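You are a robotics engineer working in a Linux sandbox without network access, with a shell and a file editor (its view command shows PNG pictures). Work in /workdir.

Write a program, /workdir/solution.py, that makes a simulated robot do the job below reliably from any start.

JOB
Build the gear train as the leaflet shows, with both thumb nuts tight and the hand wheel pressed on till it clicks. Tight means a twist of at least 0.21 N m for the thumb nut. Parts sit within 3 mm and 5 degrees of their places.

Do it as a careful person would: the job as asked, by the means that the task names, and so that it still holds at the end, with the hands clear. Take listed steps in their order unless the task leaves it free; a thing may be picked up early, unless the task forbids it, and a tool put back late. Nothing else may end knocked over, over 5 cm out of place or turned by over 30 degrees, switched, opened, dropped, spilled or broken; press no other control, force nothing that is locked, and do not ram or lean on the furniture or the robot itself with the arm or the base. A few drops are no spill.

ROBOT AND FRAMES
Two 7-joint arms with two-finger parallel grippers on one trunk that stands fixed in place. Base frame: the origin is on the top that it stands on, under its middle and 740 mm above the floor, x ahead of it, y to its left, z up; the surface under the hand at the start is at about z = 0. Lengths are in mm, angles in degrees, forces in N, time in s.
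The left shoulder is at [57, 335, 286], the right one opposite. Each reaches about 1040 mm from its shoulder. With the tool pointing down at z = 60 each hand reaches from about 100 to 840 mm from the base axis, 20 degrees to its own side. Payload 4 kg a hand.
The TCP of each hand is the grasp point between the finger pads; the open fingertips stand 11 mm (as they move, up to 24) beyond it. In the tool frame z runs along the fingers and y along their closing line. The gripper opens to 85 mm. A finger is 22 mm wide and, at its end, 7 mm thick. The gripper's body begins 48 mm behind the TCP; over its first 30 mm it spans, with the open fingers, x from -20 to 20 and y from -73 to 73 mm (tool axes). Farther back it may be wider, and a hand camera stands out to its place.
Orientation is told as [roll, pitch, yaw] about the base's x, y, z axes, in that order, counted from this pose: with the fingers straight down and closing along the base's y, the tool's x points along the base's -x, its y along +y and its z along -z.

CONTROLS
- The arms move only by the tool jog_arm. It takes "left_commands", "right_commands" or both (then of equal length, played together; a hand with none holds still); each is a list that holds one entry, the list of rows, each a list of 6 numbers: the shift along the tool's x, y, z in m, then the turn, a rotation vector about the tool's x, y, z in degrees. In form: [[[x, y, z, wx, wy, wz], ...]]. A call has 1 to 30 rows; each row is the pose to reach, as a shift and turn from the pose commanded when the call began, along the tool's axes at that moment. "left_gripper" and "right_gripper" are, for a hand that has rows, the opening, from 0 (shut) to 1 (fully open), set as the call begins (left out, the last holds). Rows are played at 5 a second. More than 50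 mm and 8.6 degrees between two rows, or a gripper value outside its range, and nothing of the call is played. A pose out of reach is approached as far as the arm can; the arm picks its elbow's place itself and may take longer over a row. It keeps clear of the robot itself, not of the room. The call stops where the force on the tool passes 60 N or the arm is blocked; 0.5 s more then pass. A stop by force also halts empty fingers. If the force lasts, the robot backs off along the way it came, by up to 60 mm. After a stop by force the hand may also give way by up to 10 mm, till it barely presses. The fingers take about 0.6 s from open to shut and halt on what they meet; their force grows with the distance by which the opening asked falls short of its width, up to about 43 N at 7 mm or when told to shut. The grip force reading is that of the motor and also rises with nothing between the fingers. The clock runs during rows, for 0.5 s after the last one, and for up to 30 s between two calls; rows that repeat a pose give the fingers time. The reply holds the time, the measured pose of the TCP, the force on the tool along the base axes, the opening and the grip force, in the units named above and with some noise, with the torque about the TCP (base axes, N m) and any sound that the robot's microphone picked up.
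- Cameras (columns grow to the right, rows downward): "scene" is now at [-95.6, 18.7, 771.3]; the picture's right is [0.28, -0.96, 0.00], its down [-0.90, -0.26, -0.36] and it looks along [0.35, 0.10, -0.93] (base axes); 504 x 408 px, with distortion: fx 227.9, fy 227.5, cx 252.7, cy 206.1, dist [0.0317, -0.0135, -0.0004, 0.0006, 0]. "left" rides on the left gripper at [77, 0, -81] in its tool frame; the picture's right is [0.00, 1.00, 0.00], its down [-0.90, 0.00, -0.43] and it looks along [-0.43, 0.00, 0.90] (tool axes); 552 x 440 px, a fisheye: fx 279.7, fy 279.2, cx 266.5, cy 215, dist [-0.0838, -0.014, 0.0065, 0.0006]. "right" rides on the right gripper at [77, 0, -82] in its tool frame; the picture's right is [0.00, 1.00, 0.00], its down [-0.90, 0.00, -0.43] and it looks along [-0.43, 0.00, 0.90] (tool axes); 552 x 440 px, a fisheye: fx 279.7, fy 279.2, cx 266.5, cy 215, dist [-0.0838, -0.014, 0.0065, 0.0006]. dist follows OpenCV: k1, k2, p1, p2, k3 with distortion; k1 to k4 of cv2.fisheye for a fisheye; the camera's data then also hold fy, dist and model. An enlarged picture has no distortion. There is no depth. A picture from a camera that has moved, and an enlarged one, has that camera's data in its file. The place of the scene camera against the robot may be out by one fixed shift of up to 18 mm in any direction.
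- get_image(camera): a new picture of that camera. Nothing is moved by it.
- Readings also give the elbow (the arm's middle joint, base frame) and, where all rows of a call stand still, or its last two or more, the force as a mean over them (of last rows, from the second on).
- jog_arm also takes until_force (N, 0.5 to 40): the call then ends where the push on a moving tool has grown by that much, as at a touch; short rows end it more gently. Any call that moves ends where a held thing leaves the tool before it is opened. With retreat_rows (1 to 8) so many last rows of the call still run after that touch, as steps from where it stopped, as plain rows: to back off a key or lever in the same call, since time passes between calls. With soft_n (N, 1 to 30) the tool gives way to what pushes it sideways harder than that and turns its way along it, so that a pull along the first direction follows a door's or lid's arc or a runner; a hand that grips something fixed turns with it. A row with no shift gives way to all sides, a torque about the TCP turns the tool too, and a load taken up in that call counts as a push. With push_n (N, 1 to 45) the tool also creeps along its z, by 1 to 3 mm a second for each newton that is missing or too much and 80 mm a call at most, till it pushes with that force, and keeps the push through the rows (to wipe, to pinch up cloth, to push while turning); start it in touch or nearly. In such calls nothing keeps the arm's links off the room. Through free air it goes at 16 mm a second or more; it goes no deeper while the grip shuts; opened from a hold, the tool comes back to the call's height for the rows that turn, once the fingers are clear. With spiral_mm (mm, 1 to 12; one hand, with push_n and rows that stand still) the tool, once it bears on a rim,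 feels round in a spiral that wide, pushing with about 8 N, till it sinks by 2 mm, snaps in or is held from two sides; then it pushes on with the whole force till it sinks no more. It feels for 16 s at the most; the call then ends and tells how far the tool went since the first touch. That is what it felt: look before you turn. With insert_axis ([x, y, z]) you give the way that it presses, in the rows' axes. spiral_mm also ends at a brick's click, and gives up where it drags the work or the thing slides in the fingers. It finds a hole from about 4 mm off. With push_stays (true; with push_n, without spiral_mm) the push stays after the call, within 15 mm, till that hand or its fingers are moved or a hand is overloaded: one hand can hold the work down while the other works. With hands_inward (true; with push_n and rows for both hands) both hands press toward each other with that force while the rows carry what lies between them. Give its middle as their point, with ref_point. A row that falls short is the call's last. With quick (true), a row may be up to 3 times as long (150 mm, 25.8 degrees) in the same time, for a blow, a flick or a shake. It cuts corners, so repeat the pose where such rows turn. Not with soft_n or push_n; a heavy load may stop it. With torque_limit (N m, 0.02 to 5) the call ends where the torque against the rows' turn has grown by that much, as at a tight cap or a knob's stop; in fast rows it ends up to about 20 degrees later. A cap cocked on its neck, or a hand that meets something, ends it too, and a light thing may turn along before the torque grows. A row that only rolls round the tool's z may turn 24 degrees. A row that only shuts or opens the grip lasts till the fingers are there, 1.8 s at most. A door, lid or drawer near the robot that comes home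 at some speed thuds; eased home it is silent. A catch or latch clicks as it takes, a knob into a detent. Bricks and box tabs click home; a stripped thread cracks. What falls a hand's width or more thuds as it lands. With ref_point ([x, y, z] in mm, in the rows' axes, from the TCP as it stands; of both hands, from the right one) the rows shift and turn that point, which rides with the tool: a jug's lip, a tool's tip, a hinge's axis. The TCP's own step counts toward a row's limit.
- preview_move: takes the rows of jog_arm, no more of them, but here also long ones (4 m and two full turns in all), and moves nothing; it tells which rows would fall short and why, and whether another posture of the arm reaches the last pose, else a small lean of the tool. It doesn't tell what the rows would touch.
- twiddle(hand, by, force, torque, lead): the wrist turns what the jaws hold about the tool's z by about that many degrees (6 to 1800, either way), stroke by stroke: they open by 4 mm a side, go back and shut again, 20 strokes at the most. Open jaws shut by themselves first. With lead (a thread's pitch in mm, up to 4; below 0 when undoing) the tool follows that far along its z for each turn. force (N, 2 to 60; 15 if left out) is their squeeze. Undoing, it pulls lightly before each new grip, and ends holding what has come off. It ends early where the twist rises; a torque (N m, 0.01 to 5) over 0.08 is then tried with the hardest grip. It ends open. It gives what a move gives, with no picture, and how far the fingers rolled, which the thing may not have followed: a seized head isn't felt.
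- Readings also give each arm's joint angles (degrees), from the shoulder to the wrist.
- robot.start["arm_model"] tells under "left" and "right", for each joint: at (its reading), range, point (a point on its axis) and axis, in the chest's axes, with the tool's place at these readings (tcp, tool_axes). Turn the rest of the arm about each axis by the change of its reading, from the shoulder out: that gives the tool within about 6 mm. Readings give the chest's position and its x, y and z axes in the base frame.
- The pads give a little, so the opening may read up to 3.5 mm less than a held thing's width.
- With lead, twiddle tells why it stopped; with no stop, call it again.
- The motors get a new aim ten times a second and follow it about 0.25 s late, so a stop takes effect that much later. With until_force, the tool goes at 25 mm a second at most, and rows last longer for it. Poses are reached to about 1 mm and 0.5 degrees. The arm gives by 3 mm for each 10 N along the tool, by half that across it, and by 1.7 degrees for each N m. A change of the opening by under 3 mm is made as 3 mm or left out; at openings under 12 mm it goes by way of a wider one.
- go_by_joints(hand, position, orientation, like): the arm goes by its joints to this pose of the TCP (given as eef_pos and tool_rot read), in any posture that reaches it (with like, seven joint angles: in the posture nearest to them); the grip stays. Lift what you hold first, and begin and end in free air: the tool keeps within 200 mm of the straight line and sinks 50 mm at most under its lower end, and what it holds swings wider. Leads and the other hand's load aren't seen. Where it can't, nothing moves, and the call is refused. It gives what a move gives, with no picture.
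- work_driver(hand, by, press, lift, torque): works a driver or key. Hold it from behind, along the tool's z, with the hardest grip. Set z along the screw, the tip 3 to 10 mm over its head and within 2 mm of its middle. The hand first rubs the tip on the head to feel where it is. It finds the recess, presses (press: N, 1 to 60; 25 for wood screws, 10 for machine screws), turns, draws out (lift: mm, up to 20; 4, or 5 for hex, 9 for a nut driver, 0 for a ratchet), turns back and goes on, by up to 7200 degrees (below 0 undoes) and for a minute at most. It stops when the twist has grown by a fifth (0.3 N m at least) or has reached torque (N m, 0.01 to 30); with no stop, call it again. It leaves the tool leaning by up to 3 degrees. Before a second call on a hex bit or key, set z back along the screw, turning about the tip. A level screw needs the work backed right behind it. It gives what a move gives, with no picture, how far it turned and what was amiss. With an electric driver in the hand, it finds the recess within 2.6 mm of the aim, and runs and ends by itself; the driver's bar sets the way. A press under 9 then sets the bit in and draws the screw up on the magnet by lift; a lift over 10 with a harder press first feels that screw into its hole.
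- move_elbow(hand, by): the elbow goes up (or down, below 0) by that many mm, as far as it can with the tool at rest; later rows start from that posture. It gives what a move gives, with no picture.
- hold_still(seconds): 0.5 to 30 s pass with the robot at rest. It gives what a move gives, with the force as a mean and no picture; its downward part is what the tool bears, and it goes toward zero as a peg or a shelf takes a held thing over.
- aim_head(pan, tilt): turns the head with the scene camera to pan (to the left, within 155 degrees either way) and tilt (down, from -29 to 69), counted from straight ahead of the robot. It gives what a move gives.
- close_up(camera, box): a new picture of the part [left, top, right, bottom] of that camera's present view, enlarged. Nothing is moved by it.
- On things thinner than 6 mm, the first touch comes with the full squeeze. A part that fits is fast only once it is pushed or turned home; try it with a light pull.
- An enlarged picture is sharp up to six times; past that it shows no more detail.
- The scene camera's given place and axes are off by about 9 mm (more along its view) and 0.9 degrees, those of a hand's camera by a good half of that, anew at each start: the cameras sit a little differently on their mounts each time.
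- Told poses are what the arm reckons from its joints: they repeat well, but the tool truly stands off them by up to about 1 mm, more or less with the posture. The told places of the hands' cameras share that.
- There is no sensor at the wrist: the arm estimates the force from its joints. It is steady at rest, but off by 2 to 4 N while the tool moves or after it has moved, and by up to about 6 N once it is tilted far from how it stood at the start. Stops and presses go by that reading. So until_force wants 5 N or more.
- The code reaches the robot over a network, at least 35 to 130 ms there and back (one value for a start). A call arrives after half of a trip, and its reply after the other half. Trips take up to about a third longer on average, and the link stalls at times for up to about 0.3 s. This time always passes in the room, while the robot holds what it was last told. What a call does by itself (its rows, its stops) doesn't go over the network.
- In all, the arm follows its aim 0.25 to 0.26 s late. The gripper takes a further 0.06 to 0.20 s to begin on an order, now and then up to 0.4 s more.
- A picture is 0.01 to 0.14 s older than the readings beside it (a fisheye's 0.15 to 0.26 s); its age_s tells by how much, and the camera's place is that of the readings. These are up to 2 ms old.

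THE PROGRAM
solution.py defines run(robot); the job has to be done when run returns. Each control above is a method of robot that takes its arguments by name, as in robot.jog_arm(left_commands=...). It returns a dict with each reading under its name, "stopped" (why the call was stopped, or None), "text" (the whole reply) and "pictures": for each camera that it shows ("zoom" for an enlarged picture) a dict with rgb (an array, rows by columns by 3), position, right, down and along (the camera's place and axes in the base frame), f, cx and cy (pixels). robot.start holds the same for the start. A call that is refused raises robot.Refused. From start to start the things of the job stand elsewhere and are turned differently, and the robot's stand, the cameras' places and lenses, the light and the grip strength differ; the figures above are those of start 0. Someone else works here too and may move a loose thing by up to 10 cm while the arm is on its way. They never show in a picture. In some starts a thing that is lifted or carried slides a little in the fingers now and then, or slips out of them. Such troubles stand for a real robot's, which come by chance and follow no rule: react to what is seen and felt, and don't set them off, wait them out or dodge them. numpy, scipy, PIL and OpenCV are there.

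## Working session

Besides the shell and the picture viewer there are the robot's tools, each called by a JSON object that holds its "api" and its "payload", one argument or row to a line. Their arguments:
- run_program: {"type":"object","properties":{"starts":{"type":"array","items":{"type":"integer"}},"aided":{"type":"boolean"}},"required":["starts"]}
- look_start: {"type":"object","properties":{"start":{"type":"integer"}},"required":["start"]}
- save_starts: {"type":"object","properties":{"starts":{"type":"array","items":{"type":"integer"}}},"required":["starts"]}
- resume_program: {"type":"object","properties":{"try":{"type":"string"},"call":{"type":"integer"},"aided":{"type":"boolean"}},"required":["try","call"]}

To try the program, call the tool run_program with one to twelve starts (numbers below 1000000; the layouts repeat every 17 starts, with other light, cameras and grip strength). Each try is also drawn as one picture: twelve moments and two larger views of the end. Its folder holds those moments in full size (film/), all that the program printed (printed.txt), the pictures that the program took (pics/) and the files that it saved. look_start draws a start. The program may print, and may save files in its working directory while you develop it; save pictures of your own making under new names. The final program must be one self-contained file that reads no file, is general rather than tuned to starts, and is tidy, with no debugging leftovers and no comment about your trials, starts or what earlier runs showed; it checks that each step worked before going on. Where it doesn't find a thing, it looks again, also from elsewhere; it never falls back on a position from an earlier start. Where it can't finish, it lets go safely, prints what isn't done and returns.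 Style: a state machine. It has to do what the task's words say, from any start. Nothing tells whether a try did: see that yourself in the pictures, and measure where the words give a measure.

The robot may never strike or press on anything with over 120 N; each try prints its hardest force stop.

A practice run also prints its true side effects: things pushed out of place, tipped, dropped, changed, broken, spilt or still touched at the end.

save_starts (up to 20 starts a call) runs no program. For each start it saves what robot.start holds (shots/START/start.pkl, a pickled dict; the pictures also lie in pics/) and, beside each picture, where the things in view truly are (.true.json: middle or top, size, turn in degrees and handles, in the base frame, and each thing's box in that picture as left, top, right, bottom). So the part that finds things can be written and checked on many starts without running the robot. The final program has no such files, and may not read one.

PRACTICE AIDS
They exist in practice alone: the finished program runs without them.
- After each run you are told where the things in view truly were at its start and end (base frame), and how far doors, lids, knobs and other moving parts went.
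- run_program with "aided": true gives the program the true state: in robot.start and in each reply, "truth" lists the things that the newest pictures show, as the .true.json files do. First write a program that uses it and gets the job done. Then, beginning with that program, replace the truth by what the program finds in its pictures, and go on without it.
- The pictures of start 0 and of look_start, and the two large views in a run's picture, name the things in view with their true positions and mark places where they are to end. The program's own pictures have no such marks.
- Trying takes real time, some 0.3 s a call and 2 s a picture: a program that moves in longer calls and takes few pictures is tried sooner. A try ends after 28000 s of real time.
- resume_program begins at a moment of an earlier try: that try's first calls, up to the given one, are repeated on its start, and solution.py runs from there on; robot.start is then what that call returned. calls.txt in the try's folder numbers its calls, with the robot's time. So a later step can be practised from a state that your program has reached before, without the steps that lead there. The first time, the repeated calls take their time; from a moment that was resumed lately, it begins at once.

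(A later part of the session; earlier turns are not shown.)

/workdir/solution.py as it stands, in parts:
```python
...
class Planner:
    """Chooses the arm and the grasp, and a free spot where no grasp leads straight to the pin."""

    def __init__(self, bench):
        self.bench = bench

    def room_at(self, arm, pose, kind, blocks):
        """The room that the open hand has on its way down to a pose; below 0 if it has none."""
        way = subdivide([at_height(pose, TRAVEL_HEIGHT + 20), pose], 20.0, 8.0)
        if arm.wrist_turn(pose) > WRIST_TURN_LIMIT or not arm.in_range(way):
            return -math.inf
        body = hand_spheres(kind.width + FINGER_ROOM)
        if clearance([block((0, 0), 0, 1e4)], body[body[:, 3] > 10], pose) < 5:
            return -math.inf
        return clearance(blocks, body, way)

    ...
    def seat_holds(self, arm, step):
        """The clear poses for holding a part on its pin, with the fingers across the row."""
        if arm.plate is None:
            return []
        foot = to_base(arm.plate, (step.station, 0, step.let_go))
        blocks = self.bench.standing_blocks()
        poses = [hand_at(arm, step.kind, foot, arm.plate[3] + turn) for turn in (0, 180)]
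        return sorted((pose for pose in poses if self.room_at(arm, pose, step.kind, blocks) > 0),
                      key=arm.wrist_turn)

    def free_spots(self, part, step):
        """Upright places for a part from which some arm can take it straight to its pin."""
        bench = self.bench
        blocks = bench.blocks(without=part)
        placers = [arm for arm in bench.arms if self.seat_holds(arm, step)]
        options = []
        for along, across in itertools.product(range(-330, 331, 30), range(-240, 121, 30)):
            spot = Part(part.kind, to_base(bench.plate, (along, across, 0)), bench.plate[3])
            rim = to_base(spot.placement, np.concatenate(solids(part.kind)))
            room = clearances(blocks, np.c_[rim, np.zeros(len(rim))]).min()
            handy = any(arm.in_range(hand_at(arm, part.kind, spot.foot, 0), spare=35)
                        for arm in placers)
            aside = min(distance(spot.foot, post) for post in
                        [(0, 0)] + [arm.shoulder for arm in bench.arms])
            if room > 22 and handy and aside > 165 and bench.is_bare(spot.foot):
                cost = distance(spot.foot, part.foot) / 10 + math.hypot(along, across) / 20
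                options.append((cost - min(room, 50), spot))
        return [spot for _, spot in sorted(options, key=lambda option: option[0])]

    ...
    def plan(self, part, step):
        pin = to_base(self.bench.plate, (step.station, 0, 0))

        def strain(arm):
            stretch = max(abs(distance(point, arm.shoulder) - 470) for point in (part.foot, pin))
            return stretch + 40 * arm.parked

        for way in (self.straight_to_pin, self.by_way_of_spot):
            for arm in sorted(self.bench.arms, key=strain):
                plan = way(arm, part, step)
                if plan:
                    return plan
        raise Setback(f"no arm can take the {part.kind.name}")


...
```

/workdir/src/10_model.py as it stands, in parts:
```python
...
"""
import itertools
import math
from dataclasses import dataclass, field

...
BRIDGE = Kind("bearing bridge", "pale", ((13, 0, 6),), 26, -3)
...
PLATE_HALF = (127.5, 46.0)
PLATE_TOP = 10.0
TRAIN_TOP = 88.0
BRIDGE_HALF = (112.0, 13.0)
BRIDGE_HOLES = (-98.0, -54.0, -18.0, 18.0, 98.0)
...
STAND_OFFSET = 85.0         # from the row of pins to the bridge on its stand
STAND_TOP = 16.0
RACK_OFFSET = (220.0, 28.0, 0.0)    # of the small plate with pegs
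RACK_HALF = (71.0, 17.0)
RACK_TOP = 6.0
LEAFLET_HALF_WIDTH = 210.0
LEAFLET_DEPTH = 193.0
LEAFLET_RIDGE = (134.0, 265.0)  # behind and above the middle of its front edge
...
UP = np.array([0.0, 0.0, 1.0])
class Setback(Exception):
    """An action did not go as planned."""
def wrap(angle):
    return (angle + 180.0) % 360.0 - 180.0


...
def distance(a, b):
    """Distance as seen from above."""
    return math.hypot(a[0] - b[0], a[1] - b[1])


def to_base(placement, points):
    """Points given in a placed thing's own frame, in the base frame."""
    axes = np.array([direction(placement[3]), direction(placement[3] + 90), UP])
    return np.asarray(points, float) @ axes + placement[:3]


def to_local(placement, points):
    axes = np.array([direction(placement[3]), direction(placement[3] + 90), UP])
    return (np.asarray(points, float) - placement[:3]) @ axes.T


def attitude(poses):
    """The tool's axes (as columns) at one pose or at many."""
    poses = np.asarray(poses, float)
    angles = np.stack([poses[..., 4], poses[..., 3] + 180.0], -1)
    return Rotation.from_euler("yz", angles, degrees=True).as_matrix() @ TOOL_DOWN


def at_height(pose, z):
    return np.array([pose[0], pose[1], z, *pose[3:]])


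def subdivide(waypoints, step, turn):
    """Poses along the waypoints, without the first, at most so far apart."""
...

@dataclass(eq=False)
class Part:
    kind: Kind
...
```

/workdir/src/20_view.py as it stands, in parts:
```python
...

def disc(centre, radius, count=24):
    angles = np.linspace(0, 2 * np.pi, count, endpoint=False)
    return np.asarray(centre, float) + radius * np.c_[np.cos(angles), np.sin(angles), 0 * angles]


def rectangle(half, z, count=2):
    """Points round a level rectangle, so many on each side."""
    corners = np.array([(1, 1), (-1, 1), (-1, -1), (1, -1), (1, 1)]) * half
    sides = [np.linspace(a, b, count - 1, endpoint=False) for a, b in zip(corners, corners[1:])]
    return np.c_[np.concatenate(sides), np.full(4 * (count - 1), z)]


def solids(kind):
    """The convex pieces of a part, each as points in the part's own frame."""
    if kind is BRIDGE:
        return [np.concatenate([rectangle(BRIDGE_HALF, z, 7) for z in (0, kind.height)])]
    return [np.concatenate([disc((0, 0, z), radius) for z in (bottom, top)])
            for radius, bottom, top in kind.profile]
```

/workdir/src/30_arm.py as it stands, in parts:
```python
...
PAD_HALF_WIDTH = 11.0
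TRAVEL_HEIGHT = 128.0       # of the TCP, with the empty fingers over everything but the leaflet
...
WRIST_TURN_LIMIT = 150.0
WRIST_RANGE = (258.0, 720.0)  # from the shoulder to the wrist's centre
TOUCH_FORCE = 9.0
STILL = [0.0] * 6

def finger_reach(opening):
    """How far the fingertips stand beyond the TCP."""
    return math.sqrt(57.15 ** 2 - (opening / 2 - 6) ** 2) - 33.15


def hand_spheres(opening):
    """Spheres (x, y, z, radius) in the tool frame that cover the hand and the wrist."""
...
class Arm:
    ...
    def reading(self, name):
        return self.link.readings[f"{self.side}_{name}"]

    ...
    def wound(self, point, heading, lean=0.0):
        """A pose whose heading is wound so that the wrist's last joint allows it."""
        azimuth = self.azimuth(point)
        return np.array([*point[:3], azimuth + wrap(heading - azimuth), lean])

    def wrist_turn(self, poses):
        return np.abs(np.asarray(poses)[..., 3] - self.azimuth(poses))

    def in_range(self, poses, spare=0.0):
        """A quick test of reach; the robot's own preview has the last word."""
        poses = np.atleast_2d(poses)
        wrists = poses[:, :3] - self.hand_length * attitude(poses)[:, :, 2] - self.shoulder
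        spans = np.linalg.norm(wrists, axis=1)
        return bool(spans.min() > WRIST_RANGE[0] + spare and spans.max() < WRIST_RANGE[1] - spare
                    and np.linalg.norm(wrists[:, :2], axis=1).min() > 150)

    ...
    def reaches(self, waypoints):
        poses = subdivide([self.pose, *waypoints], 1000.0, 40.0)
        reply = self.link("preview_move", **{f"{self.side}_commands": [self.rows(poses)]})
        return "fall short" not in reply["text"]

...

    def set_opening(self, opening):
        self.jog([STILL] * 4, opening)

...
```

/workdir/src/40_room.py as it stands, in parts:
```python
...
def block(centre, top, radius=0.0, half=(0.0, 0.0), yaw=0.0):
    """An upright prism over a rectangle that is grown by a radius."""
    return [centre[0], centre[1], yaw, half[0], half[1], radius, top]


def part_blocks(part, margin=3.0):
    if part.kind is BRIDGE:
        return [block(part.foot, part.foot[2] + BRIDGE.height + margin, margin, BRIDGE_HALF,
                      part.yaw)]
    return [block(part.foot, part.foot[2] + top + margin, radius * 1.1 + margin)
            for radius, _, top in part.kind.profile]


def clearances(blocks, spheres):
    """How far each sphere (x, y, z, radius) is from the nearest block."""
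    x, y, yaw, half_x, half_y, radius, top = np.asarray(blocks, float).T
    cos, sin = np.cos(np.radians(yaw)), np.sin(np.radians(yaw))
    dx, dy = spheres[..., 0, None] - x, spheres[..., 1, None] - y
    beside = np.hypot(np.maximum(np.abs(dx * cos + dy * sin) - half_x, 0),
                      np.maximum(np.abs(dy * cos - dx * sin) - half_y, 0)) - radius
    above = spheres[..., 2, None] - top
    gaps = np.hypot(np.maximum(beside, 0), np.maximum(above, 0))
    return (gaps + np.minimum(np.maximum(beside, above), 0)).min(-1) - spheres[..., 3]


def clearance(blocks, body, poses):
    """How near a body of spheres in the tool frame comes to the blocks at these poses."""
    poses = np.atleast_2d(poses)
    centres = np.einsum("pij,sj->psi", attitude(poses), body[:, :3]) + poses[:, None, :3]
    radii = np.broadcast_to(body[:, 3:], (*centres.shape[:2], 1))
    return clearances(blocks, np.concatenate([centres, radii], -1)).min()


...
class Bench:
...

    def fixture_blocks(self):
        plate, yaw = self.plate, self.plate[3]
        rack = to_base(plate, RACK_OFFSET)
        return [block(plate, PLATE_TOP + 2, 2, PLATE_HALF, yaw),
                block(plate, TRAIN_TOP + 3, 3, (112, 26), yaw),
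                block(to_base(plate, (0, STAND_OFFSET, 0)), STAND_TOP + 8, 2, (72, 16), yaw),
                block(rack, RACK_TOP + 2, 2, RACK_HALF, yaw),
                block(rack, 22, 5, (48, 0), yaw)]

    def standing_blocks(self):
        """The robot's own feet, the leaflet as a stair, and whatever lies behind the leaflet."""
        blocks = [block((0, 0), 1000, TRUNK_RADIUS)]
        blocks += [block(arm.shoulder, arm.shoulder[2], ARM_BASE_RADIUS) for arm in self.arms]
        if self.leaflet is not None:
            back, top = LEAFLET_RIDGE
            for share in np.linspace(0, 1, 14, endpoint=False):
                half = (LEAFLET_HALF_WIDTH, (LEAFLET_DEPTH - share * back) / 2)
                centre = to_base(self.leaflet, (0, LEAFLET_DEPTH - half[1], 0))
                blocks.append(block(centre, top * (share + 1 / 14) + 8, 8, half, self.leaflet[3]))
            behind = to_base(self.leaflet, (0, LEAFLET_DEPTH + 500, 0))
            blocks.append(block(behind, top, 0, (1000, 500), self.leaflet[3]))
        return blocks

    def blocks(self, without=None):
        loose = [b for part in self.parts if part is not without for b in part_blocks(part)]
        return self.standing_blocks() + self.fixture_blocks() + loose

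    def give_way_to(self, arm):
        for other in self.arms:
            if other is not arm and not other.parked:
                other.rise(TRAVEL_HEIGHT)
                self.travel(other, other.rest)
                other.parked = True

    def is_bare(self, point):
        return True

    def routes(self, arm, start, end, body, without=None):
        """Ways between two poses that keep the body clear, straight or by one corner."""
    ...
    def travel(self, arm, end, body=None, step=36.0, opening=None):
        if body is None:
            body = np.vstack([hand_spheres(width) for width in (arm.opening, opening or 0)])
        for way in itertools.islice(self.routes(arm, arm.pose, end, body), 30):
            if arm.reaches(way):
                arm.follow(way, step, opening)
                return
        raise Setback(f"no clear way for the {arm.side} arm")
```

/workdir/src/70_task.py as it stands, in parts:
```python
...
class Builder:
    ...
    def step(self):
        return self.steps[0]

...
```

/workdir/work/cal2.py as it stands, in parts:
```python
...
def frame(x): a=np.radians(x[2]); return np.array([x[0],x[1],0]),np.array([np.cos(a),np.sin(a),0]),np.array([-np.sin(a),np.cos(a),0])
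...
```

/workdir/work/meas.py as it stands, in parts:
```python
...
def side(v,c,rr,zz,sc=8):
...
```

```bash
cd /workdir; cp -r src work/src_ctx2; python3 - <<'E'
import re
p='src/10_model.py'; s=open(p).read()
i=s.index('@dataclass(eq=False)\nclass Part'); s=s[:i]+'''def disc(centre, radius, count=24):
    angles = np.linspace(0, 2 * np.pi, count, endpoint=False)
    return np.asarray(centre, float) + radius * np.c_[np.cos(angles), np.sin(angles), 0 * angles]


def rectangle(half, z, count=2):
    """Points round a level rectangle, so many on each side."""
    corners = np.array([(1, 1), (-1, 1), (-1, -1), (1, -1), (1, 1)]) * half
    sides = [np.linspace(a, b, count - 1, endpoint=False) for a, b in zip(corners, corners[1:])]
    return np.c_[np.concatenate(sides), np.full(4 * (count - 1), z)]


def slab(half, bottom, top, count=2):
    return np.concatenate([rectangle(half, z, count) for z in (bottom, top)])


@functools.cache
def shape(kind):
    """The convex pieces of a part, each as points in the part's own frame."""
    if kind is BRIDGE:
        return [slab(BRIDGE_HALF, 0, kind.height, 7)]
    return [np.concatenate([disc((0, 0, z), radius) for z in (bottom, top)])
            for radius, bottom, top in kind.profile]


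@dataclass(eq=False)
class Part:
    kind: Kind
    foot: np.ndarray    # the middle of its underside
    yaw: float = 0.0    # the way that it tilts; of the bridge, the way to its ring
    tilt: float = 0.0
    quality: float = 1.0    # how well it matched the picture that showed it

    def place(self, points):
        turn = Rotation.from_euler("yz", [self.tilt, self.yaw], degrees=True)
        return np.asarray(points, float) @ turn.as_matrix().T + self.foot

    @property
    def solids(self):
        return [self.place(solid) for solid in shape(self.kind)]

    @property
    def points(self):
        return np.concatenate(self.solids)

    @property
    def middle(self):
        return self.place((0, 0, self.kind.height / 2))

    @property
    def bottom(self):
        return self.points[:, 2].min()

    @property
    def fallen(self):
        return abs(self.tilt) > 12


'''
s=s.replace('import itertools\n','import functools\nimport itertools\n').replace('import dataclass, field','import dataclass, field, replace')
s=s.replace('TRAIN_TOP = 88.0\n','PIN_ROW_HALF = 98.0\nPIN_TOP = 73.0\n')
s=s.replace('STAND_TOP = 16.0\n','STAND_HALF = (72.0, 16.0)\nSTAND_POST = 46.0\nSTAND_TOP = 16.0\n')
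open(p,'w').write(s)
p='src/20_view.py'; s=open(p).read(); s=s[:s.index('def disc(')]; open(p,'w').write(s)

p='src/30_arm.py'; s=open(p).read()
s=s.replace('''    def set_opening(self''','''    def raise_elbow(self):
        """Undoes the sideways drift of the elbow that long moves bring."""
        _, lift, twist = self.reading("joint angles")[:3]
        if abs(twist) > 35 and lift > 10:
            self.link("move_elbow", hand=self.side, by=300)

    def relax(self):
        """Takes the plain posture in the resting place."""
        self.link("go_by_joints", hand=self.side, position=self.reading("eef_pos"),
                  orientation=self.reading("tool_rot"), like=RESTING_JOINTS)
        self.parked = True

    def set_opening(self''')
s=s.replace('TOUCH_FORCE = 9.0\n','RESTING_JOINTS = [-80.0, 0.0, 0.0, 100.0, 0.0, 80.0, 0.0]\nTOUCH_FORCE = 9.0\n')
open(p,'w').write(s)

p='src/40_room.py'; s=open(p).read()
a=s.index('def part_blocks'); b=s.index('def clearances')
s=s[:a]+'''def part_blocks(part, margin=3.0):
    if part.kind is not BRIDGE and not part.fallen:
        return [block(part.foot, part.foot[2] + top + margin, radius * 1.1 + margin)
                for radius, _, top in part.kind.profile]
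    blocks = []
    for solid in part.solids:
        centre = solid.mean(0)
        half = np.abs(to_local(np.array([*centre, part.yaw]), solid)).max(0)
        blocks.append(block(centre, centre[2] + half[2] + margin, margin, half, part.yaw))
    return blocks


'''+s[b:]
a=s.index('    def fixture_blocks'); b=s.index('    def standing_blocks')
s=s[:a].rstrip('\n')+'''
    mounted: list = field(default_factory=list)

    def fixture_blocks(self):
        plate, yaw = self.plate, self.plate[3]
        rack, stand = to_base(plate, [RACK_OFFSET, (0, STAND_OFFSET, 0)])
        posts = to_base(plate, [(s, STAND_OFFSET, 0) for s in (-STAND_POST, STAND_POST)])
        return [block(plate, PLATE_TOP, 1, PLATE_HALF, yaw),
                block(plate, PIN_TOP + 3, 7, (PIN_ROW_HALF, 0), yaw),
                block(stand, RACK_TOP, 1, STAND_HALF, yaw),
                *(block(post, STAND_TOP + 6, 2, (6, STAND_HALF[1]), yaw) for post in posts),
                block(rack, RACK_TOP, 1, RACK_HALF, yaw),
                *(block(to_base(plate, np.add(RACK_OFFSET, (s, 0, 0))), 22, 5)
                  for s in RACK_PEGS)]

'''+s[b:]
s=s.replace('''        loose = [b for part in self.parts if part is not without for b in part_blocks(part)]
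        return self.standing_blocks() + self.fixture_blocks() + loose''','''        others = [part for part in self.parts + self.mounted if part is not without]
        return (self.standing_blocks() + self.fixture_blocks()
                + [piece for part in others for piece in part_blocks(part)])''')
s=s.replace("                other.parked = True\n","                other.relax()\n")
s=s.replace("        if body is None:\n            body = np.vstack","        arm.raise_elbow()\n        if body is None:\n            body = np.vstack")
open(p,'w').write(s)
p='src/10_model.py'; s=open(p).read(); s=s.replace("RACK_TOP = 6.0\n","RACK_TOP = 6.0\nRACK_PEGS = (-48.0, 0.0, 48.0)\n"); open(p,'w').write(s)
E
cat > src/50_plan.py <<'E'
# ---------------------------------------------------------------------------- planning

FINGER_ROOM = 16.0          # how much wider than a part the fingers open
FINGER_GAP = 1.8            # between the fingertips and what a part stands on
CARRY_HEIGHT = 98.0         # of a carried part's lowest point
UPRIGHT_LEANS = (0, 10, -10, 20, -20, 30, -30, 38, -38)
LEAN_RANGE = (-40.0, 56.0)  # beyond it the camera or the wrist comes too near the table


def held_width(part):
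    """An upright part is held by its hub, a fallen one where it is widest."""
    return 2 * part.kind.radius if part.fallen else part.kind.width


def hand_at(arm, part, heading, lean=0.0):
    """The hand's pose for taking a part."""
    axes = attitude((0, 0, 0, heading, lean))
    if part.fallen and part.kind is not BRIDGE:
        _, bottom, top = max(part.kind.profile)
        tips = part.place((0, 0, (bottom + top) / 2)) + 7.0 * axes[:, 2]
    else:
        tips = part.place((0, 0, part.kind.grip))
        tips += PAD_HALF_WIDTH * (lean / 55.0 * axes[:, 0] + abs(axes[2, 0]) * UP)
        tips -= PAD_HALF_WIDTH * lean / 55.0 * axes[2, 0] * UP
    floor = 0.0 if part.kind is BRIDGE else part.bottom
    tips[2] = max(tips[2], floor + FINGER_GAP + PAD_HALF_WIDTH * abs(axes[2, 0]))
    return arm.wound(tips - finger_reach(held_width(part)) * axes[:, 2], heading, lean)


@dataclass
class Grip:
    """How a part sits in a hand."""

    arm: Arm
    kind: Kind
    width: float
    foot: np.ndarray    # in the tool frame
    lean: float         # the hand's lean at which the part is upright
    sense: float        # 1 where the part's yaw is the hand's heading, -1 where it is opposite

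    @classmethod
    def taking(cls, arm, part, pose):
        sense = 1.0 if abs(wrap(part.yaw - pose[3])) < 90 else -1.0
        foot = (part.foot - pose[:3]) @ attitude(pose) * (1, 0, 1)
        return cls(arm, part.kind, held_width(part), foot, pose[4] + sense * part.tilt, sense)

    def part_at(self, pose):
        return Part(self.kind, pose[:3] + attitude(pose) @ self.foot,
                    pose[3] + 90 * (1 - self.sense), self.sense * (self.lean - pose[4]))

    def pose_for(self, foot, heading):
        """The pose that has the part at this point, as nearly upright as the hand can."""
        lean = float(np.clip(self.lean, *LEAN_RANGE))
        return self.arm.wound(foot - attitude((0, 0, 0, heading, lean)) @ self.foot, heading, lean)

    def lifted(self, pose, bottom=CARRY_HEIGHT):
        return at_height(pose, pose[2] + bottom - self.part_at(pose).bottom)

    def standing(self, spot, heading):
        """The lowest pose over a spot of the table that the part and the fingers allow."""
        pose = self.lifted(self.pose_for(spot, heading), spot[2])
        axes = attitude(pose)
        corner = finger_reach(self.width) * axes[2, 2] - PAD_HALF_WIDTH * abs(axes[2, 0])
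        return at_height(pose, max(pose[2], spot[2] + FINGER_GAP - corner))

    @property
    def body(self):
        held = self.part_at(np.zeros(5)).points[::2] @ attitude(np.zeros(5))
        return np.vstack([hand_spheres(self.width), np.c_[held, np.full(len(held), 2.0)]])


@dataclass
class Plan:
    arm: Arm
    heading: float          # at the grasp
    lean: float
    goal_heading: float
    spot: np.ndarray = None     # where the part is set down on its way; None: on its pin


class Planner:
    """Chooses the arm and the grasp, and a free spot where no grasp leads straight to the pin."""

    def __init__(self, bench):
        self.bench = bench

    def room_at(self, arm, pose, width, blocks):
        """The room that the open hand has on its way down to a pose; below 0 if it has none."""
        way = subdivide([at_height(pose, TRAVEL_HEIGHT + 20), pose], 20.0, 8.0)
        if arm.wrist_turn(pose) > WRIST_TURN_LIMIT or not arm.in_range(way):
            return -math.inf
        body = hand_spheres(width + FINGER_ROOM)
        if clearance([block((0, 0), 0, 1e4)], body[body[:, 3] > 12], pose) < 2:
            return -math.inf
        return clearance(blocks, body, way)

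    def clear_ones(self, arm, poses, width, blocks, awkwardness=lambda pose: 0.0):
        """Those of the poses that the hand has room for, the most relaxed first."""
        rooms = [self.room_at(arm, pose, width, blocks) for pose in poses]
        options = [(arm.wrist_turn(pose) / 15 + awkwardness(pose) - min(room, 14.0), pose)
                   for pose, room in zip(poses, rooms) if room > 0]
        return [pose for _, pose in sorted(options, key=lambda option: option[0])]

    def grasps(self, arm, part, leans):
        def awkwardness(pose):
            righting = Grip.taking(arm, part, pose).lean
            tilt_left = abs(righting - np.clip(righting, *LEAN_RANGE))
            return 10 * tilt_left + max(abs(pose[4] - 8), abs(righting - 8))

        every = 180 if part.kind is BRIDGE or part.fallen else 15
        poses = [hand_at(arm, part, part.yaw + turn, lean)
                 for lean in leans for turn in range(0, 360, every)]
        blocks = self.bench.blocks(without=part)
        return self.clear_ones(arm, poses, held_width(part), blocks,
                               awkwardness if part.fallen else lambda pose: abs(pose[4]))

    def seat_holds(self, arm, step):
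        """The clear poses for holding a part on its pin, with the fingers across the row."""
        if arm.plate is None:
            return []
        seated = Part(step.kind, to_base(arm.plate, (step.station, 0, step.let_go)))
        poses = [hand_at(arm, seated, arm.plate[3] + turn) for turn in (0, 180)]
        return self.clear_ones(arm, poses, step.kind.width, self.bench.standing_blocks())

    def free_spots(self, part, step):
        """Upright places for a part from which some arm can take it straight to its pin."""
        bench = self.bench
        blocks = bench.blocks(without=part)
        placers = [arm for arm in bench.arms if self.seat_holds(arm, step)]
        posts = [(0, 0)] + [arm.shoulder for arm in bench.arms]
        options = []
        for along, across in itertools.product(range(-330, 331, 30), range(-240, 121, 30)):
            spot = Part(part.kind, to_base(bench.plate, (along, across, 0)), bench.plate[3])
            room = clearances(blocks, np.c_[spot.points, 0 * spot.points[:, 0]]).min()
            handy = any(arm.in_range(hand_at(arm, spot, 0), spare=35) for arm in placers)
            aside = min(distance(spot.foot, post) for post in posts)
            if room > 22 and handy and aside > 165 and bench.is_table(spot.foot):
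                cost = distance(spot.foot, part.foot) / 10 + math.hypot(along, across) / 20
                options.append((cost - min(room, 50), spot.foot))
        return [spot for _, spot in sorted(options, key=lambda option: option[0])]

    def releases(self, grip, part, spots):
        """The spots where the hand can set the part down, each with its pose there."""
        blocks = self.bench.blocks(without=part)
        turns = [90 * (1 - grip.sense)] if part.kind is BRIDGE else range(0, 360, 20)
        for spot in spots:
            poses = [grip.standing(spot, self.bench.plate[3] + turn) for turn in turns]
            for pose in self.clear_ones(grip.arm, poses, grip.width, blocks)[:1]:
                yield spot, pose

    def way_to_grasp(self, grip, grasp):
        arm = grip.arm
        self.bench.give_way_to(arm)
        arm.raise_elbow()
        hover = at_height(grasp, max(TRAVEL_HEIGHT, grip.lifted(grasp)[2]))
        ways = self.bench.routes(arm, arm.pose, hover, hand_spheres(grip.width + FINGER_ROOM))
        return next((way for way in itertools.islice(ways, 2) if arm.reaches([*way, grasp])), None)

    def leads_on(self, grip, part, there, grasp, goal):
        """Whether the arm, having gone that way to the grasp, can carry the part to the goal."""
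        lifted = grip.lifted(grasp)
        carries = self.bench.routes(grip.arm, lifted, grip.lifted(goal), grip.body, without=part)
        return any(grip.arm.reaches([*there, lifted, *carry, goal])
                   for carry in itertools.islice(carries, 2))

    def straight_to_pin(self, arm, part, step):
        goals = [] if part.fallen else self.seat_holds(arm, step)
        for grasp in self.grasps(arm, part, (0,))[:6] if goals else []:
            grip = Grip.taking(arm, part, grasp)
            there = self.way_to_grasp(grip, grasp)
            for goal in goals if there else []:
                reversed_bridge = abs(wrap(grip.part_at(goal).yaw - arm.plate[3])) > 90
                if part.kind is BRIDGE and reversed_bridge:
                    continue
                if self.leads_on(grip, part, there, grasp, goal):
                    return Plan(arm, grasp[3], 0.0, goal[3])
        return None

    def by_way_of_spot(self, arm, part, step):
        leans = np.linspace(*LEAN_RANGE, 25) if part.fallen else UPRIGHT_LEANS
        grasps = self.grasps(arm, part, leans)[:30]
        spots = self.free_spots(part, step) if grasps else []
        for grasp in grasps:
            grip = Grip.taking(arm, part, grasp)
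            there = self.way_to_grasp(grip, grasp)
            releases = self.releases(grip, part, spots if there else [])
            for spot, goal in itertools.islice(releases, 0, 9, 3):
                if self.leads_on(grip, part, there, grasp, goal):
                    return Plan(arm, grasp[3], grasp[4], goal[3], spot)
        return None

    def plan(self, part, step):
        pin = to_base(self.bench.plate, (step.station, 0, 0))

        def strain(arm):
            stretch = max(abs(distance(point, arm.shoulder) - 470) for point in (part.foot, pin))
            return stretch + 40 * arm.parked

        for way in (self.straight_to_pin, self.by_way_of_spot):
            for arm in sorted(self.bench.arms, key=strain):
                plan = way(arm, part, step)
                if plan:
                    return plan
        raise Setback(f"no arm can take the {part.kind.name}")


E
sed -i 's/def is_bare(/def is_table(/' src/40_room.py
grep -n -B2 -A22 "SEAT long" runs/014_start22/detail.txt | cut -c1-250 | tail -32; grep -v "^ *$" runs/009_start12/printed.txt | tail -40 | cut -c1-260
```

```text
179-  212 329.0 r [ 526.7 -209.3  122.5   15.     0.2] w34.9 F[1.  0.5 1.4]    | [526.0, -210.0, 21.0] rel [ -1.2   0.8 101.5] tilt 0 z [0.0, 43.0]
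180-  213 331.9 r [ 526.2 -209.7   79.1   15.    -0.2] w34.9 F[0.5 0.5 1.2] {'until_force': 9.0}   | [526.0, -210.0, 21.0] rel [-0.1  0.1 58.1] tilt 0 z [0.0, 43.0]
181-GRASP long pillar cpu 2
182-  216 334.0 r [ 526.2 -209.7   79.3   15.    -0.2] w34.9 F[0.7 0.6 1.2]    | [526.0, -210.0, 21.0] rel [-0.1  0.1 58.3] tilt 0 z [0.0, 43.0]
183-  217 337.0 r [ 525.9 -210.5   38.1   15.    -0.2] w34.9 F[0.2 0.3 1.2] {'until_force': 9.0}   | [526.0, -210.0, 21.0] rel [ 0.3 -0.5 17.1] tilt 0 z [0.0, 43.0]
184-  218 338.6 r [ 526.2 -210.5   39.2   15.    -0.2] w18.1 F[0.2 0.6 1. ] {'right_gripper': 0.0}   | [526.0, -212.0, 21.0] rel [-0.5  1.4 18.2] tilt 0 z [0.0, 43.0]
185-  219 340.3 r [ 525.5 -209.9  136.7   14.9    0.2] w18.1 F[ 0.9  0.3 -0.3]    | [526.0, -211.0, 119.0] rel [ 0.1  1.2 17.7] tilt 0 z [97.0, 140.0]
186-CARRY long pillar cpu 2
187-  222 343.9 r [ 369.5 -193.7  135.5  -44.6   -0.2] w18.1 F[ 0.6 -0.1  0.7]    | [370.0, -194.0, 118.0] rel [ 0.6 -0.1 17.5] tilt 0 z [97.0, 139.0]
188:SEAT long pillar cpu 2
189-  223 344.8 r [ 370.3 -193.4  116.6  -45.1    0.2] w18.1 F[-0.6  0.2  0.5]    | [371.0, -194.0, 99.0] rel [ 0.9  0.  17.6] tilt 0 z [77.0, 120.0]
190-  226 348.0 r [ 370.1 -192.5   98.   -45.1    0.1] w18.1 F[0.8 0.9 0.7] {'until_force': 9.0} row 7 (right hand): the force on the tool changed by as much as was asked; the commanded p  | [370.0, -193.0, 80.0] rel [ 0.3  0.5 18. ] tilt 0 z [59.0, 
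191-  227 355.9 r [ 369.1 -192.5   49.   -45.3    1.1] w18.1 F[2.2 1.1 1.1] {'push_n': 10, 'spiral_mm': 3} stopped in row 5 (right hand): it sank and bears again, or is hel ['the right tool went since the first touch: [-0.9, 0.1, -48.9]'] | [370.0, -
192-  228 356.9 r [ 369.2 -192.4   49.   -45.3    1. ] w18.1 F[1.6 0.6 6.4] {'until_force': 9.0}   | [370.0, -193.0, 32.0] rel [ 0.7 -0.  17. ] tilt 1 z [10.0, 53.0]
193-INSPECT long pillar cpu 2
194-  229 358.9 r [ 369.2 -192.4   49.   -45.3    1.1] w31.6 F[2.6 1.1 0.6] {'right_gripper': 0.3764705882352941}   | [370.0, -193.0, 31.0] rel [ 0.6 -0.  18. ] tilt 0 z [10.0, 53.0]
195-  230 360.2 r [ 369.9 -192.4  126.4  -45.2    1.1] w31.6 F[0.6 0.8 1.1]    | [370.0, -193.0, 31.0] rel [-1.3  0.  95.4] tilt 0 z [10.0, 53.0]
196-  231 361.2 r [ 370.1 -192.5  127.1  -45.2    1.1] w31.6 F[ 0.3  0.6 -0.1]    | [370.0, -193.0, 31.0] rel [-1.6  0.1 96.1] tilt 0 z [10.0, 53.0]
197-   seated? [{'name': 'long pillar', 'centre': [370.0, -193.0, 31.0], 'size': [18.0, 18.0, 43.0], 'yaw': 140.0, 'tilt': 0, 'foot_top_z': [10.0, 53.0]}]
198-FIND bearing bridge cpu 2
199-CHOOSE_GRASP bearing bridge cpu 2
200-SETBACK no arm can take the bearing bridge
201-RECOVER bearing bridge cpu 2
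202-  234 363.9 r [ 370.  -192.4  127.4  -45.2    0.7] w41.6 F[1.1 0.9 1.6] {'right_gripper': 0.49411764705882355}   | [361.0, -64.0, 19.0] rel [-98.8 -83.9 107.3] tilt 0 z [16.0, 22.0]
203-  235 367.0 r [ 283.9 -342.7  340.4  -80.1    0.1] w41.6 F[ 1.5  2.4 -0.2]    | [361.0, -64.0, 19.0] rel [-261.9 -123.3  321.2] tilt 0 z [16.0, 22.0]
204-  236 369.9 r [ 115.3 -644.6  340.5  -80.1    0.1] w41.6 F[ 1.4 -0.4 -0.7]    | [361.0, -64.0, 19.0] rel [-530.3 -341.3  321.2] tilt 0 z [16.0, 22.0]
205-FIND bearing bridge cpu 2
206-CHOOSE_GRASP bearing bridge cpu 2
207-SETBACK no arm can take the bearing bridge
208-RECOVER bearing bridge cpu 2
209-FIND bearing bridge cpu 2
210-CHOOSE_GRASP bearing bridge cpu 2
start 60.8 [313.1 135.5  66.4] yaw -134.9 F [-2.3, -3.1, 0.3] [('red', 12.0, -35.0, 1), ('yel', 20.0, -178.0, 0)] 
up 62.7 [312.9 135.3  72.5] yaw -130.9 F [-2.0, -3.1, -1.1] [('red', 12.0, -35.0, 0), ('yel', 26.0, -174.0, 0)] 
down 64.0 [313.1 135.5  66.3] yaw -130.9 F [-1.8, -1.9, -0.4] [('red', 12.0, -35.0, 1), ('yel', 19.0, -174.0, 0)] stopped in row 4 (left hand): the force on the tool changed 
  turned 66.4 [313.  135.6  59.7] yaw -154.6 F [-1.6, -1.9, 0.9] [('red', 12.0, -33.0, 0), ('yel', 13.0, 162.0, 1)] 
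up 68.7 [313.3 135.2  71.4] yaw -127.1 F [-1.5, -0.8, -1.2] [('red', 12.0, -34.0, 0), ('yel', 24.0, -171.0, 0)] 
down 69.9 [313.6 135.   66.3] yaw -127.1 F [-0.7, -1.0, -0.7] [('red', 12.0, -34.0, 1), ('yel', 19.0, -170.0, 0)] stopped in row 4 (left hand): the force on the tool changed 
  turned 72.3 [313.1 135.6  62. ] yaw -150.8 F [-1.2, -1.0, 0.1] [('red', 12.0, -32.0, 0), ('yel', 15.0, 166.0, 0)] 
up 74.6 [313.2 134.9  71.7] yaw -123.1 F [2.0, 1.7, -0.3] [('red', 12.0, -34.0, 0), ('yel', 25.0, -166.0, 1)] 
down 76.6 [313.1 135.1  58.6] yaw -123.1 F [1.4, 0.6, 0.3] [('red', 12.0, -31.0, 0), ('yel', 12.0, -166.0, 0)] stopped in row 7 (left hand): the force on the tool changed 
up 78.5 [313.  134.9  72.1] yaw -119.0 F [-1.7, -0.2, -2.4] [('red', 12.0, -31.0, 0), ('yel', 25.0, -162.0, 1)] 
down 80.5 [313.1 134.9  58.6] yaw -119.0 F [-2.1, -0.9, -0.1] [('red', 12.0, -31.0, 0), ('yel', 12.0, -162.0, 0)] stopped in row 7 (left hand): the force on the tool changed 
up 82.3 [313.2 134.9  72.1] yaw -115.2 F [-1.3, 0.0, -2.2] [('red', 12.0, -31.0, 0), ('yel', 25.0, -159.0, 0)] 
down 84.3 [313.1 135.3  58.4] yaw -114.9 F [-0.4, 0.2, 0.6] [('red', 12.0, -32.0, 0), ('yel', 12.0, -158.0, 0)] stopped in row 7 (left hand): the force on the tool changed 
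up 86.2 [313.3 135.   71.5] yaw -111.3 F [-0.8, -0.2, -1.5] [('red', 12.0, -32.0, 0), ('yel', 25.0, -155.0, 1)] 
down 88.1 [313.4 134.8  59.1] yaw -110.8 F [1.7, 0.7, -2.3] [('red', 12.0, -34.0, 0), ('yel', 13.0, -154.0, 0)] stopped in row 7 (left hand): the force on the tool changed 
up 90.0 [313.2 134.9  71.6] yaw -107.1 F [4.7, -0.6, -2.1] [('red', 12.0, -34.0, 0), ('yel', 25.0, -150.0, 0)] 
down 92.1 [313.2 134.8  58.4] yaw -107.1 F [0.9, 0.3, 0.5] [('red', 12.0, -36.0, 0), ('yel', 12.0, -150.0, 0)] stopped in row 7 (left hand): the force on the tool changed 
up 94.0 [313.4 135.1  72.2] yaw -103.0 F [-0.3, -0.4, -0.3] [('red', 12.0, -36.0, 0), ('yel', 26.0, -146.0, 0)] 
down 96.0 [313.3 134.9  58.4] yaw -103.0 F [-0.5, -2.1, 1.6] [('red', 12.0, -38.0, 0), ('yel', 12.0, -146.0, 0)] stopped in row 7 (left hand): the force on the tool changed 
up 97.9 [313.5 135.   72.4] yaw -99.2 F [1.6, 0.0, -1.8] [('red', 12.0, -38.0, 0), ('yel', 26.0, -142.0, 0)] 
down 100.0 [313.4 135.   58.3] yaw -98.8 F [0.3, 0.9, 1.2] [('red', 12.0, -40.0, 0), ('yel', 12.0, -142.0, 0)] stopped in row 7 (left hand): the force on the tool changed 
```

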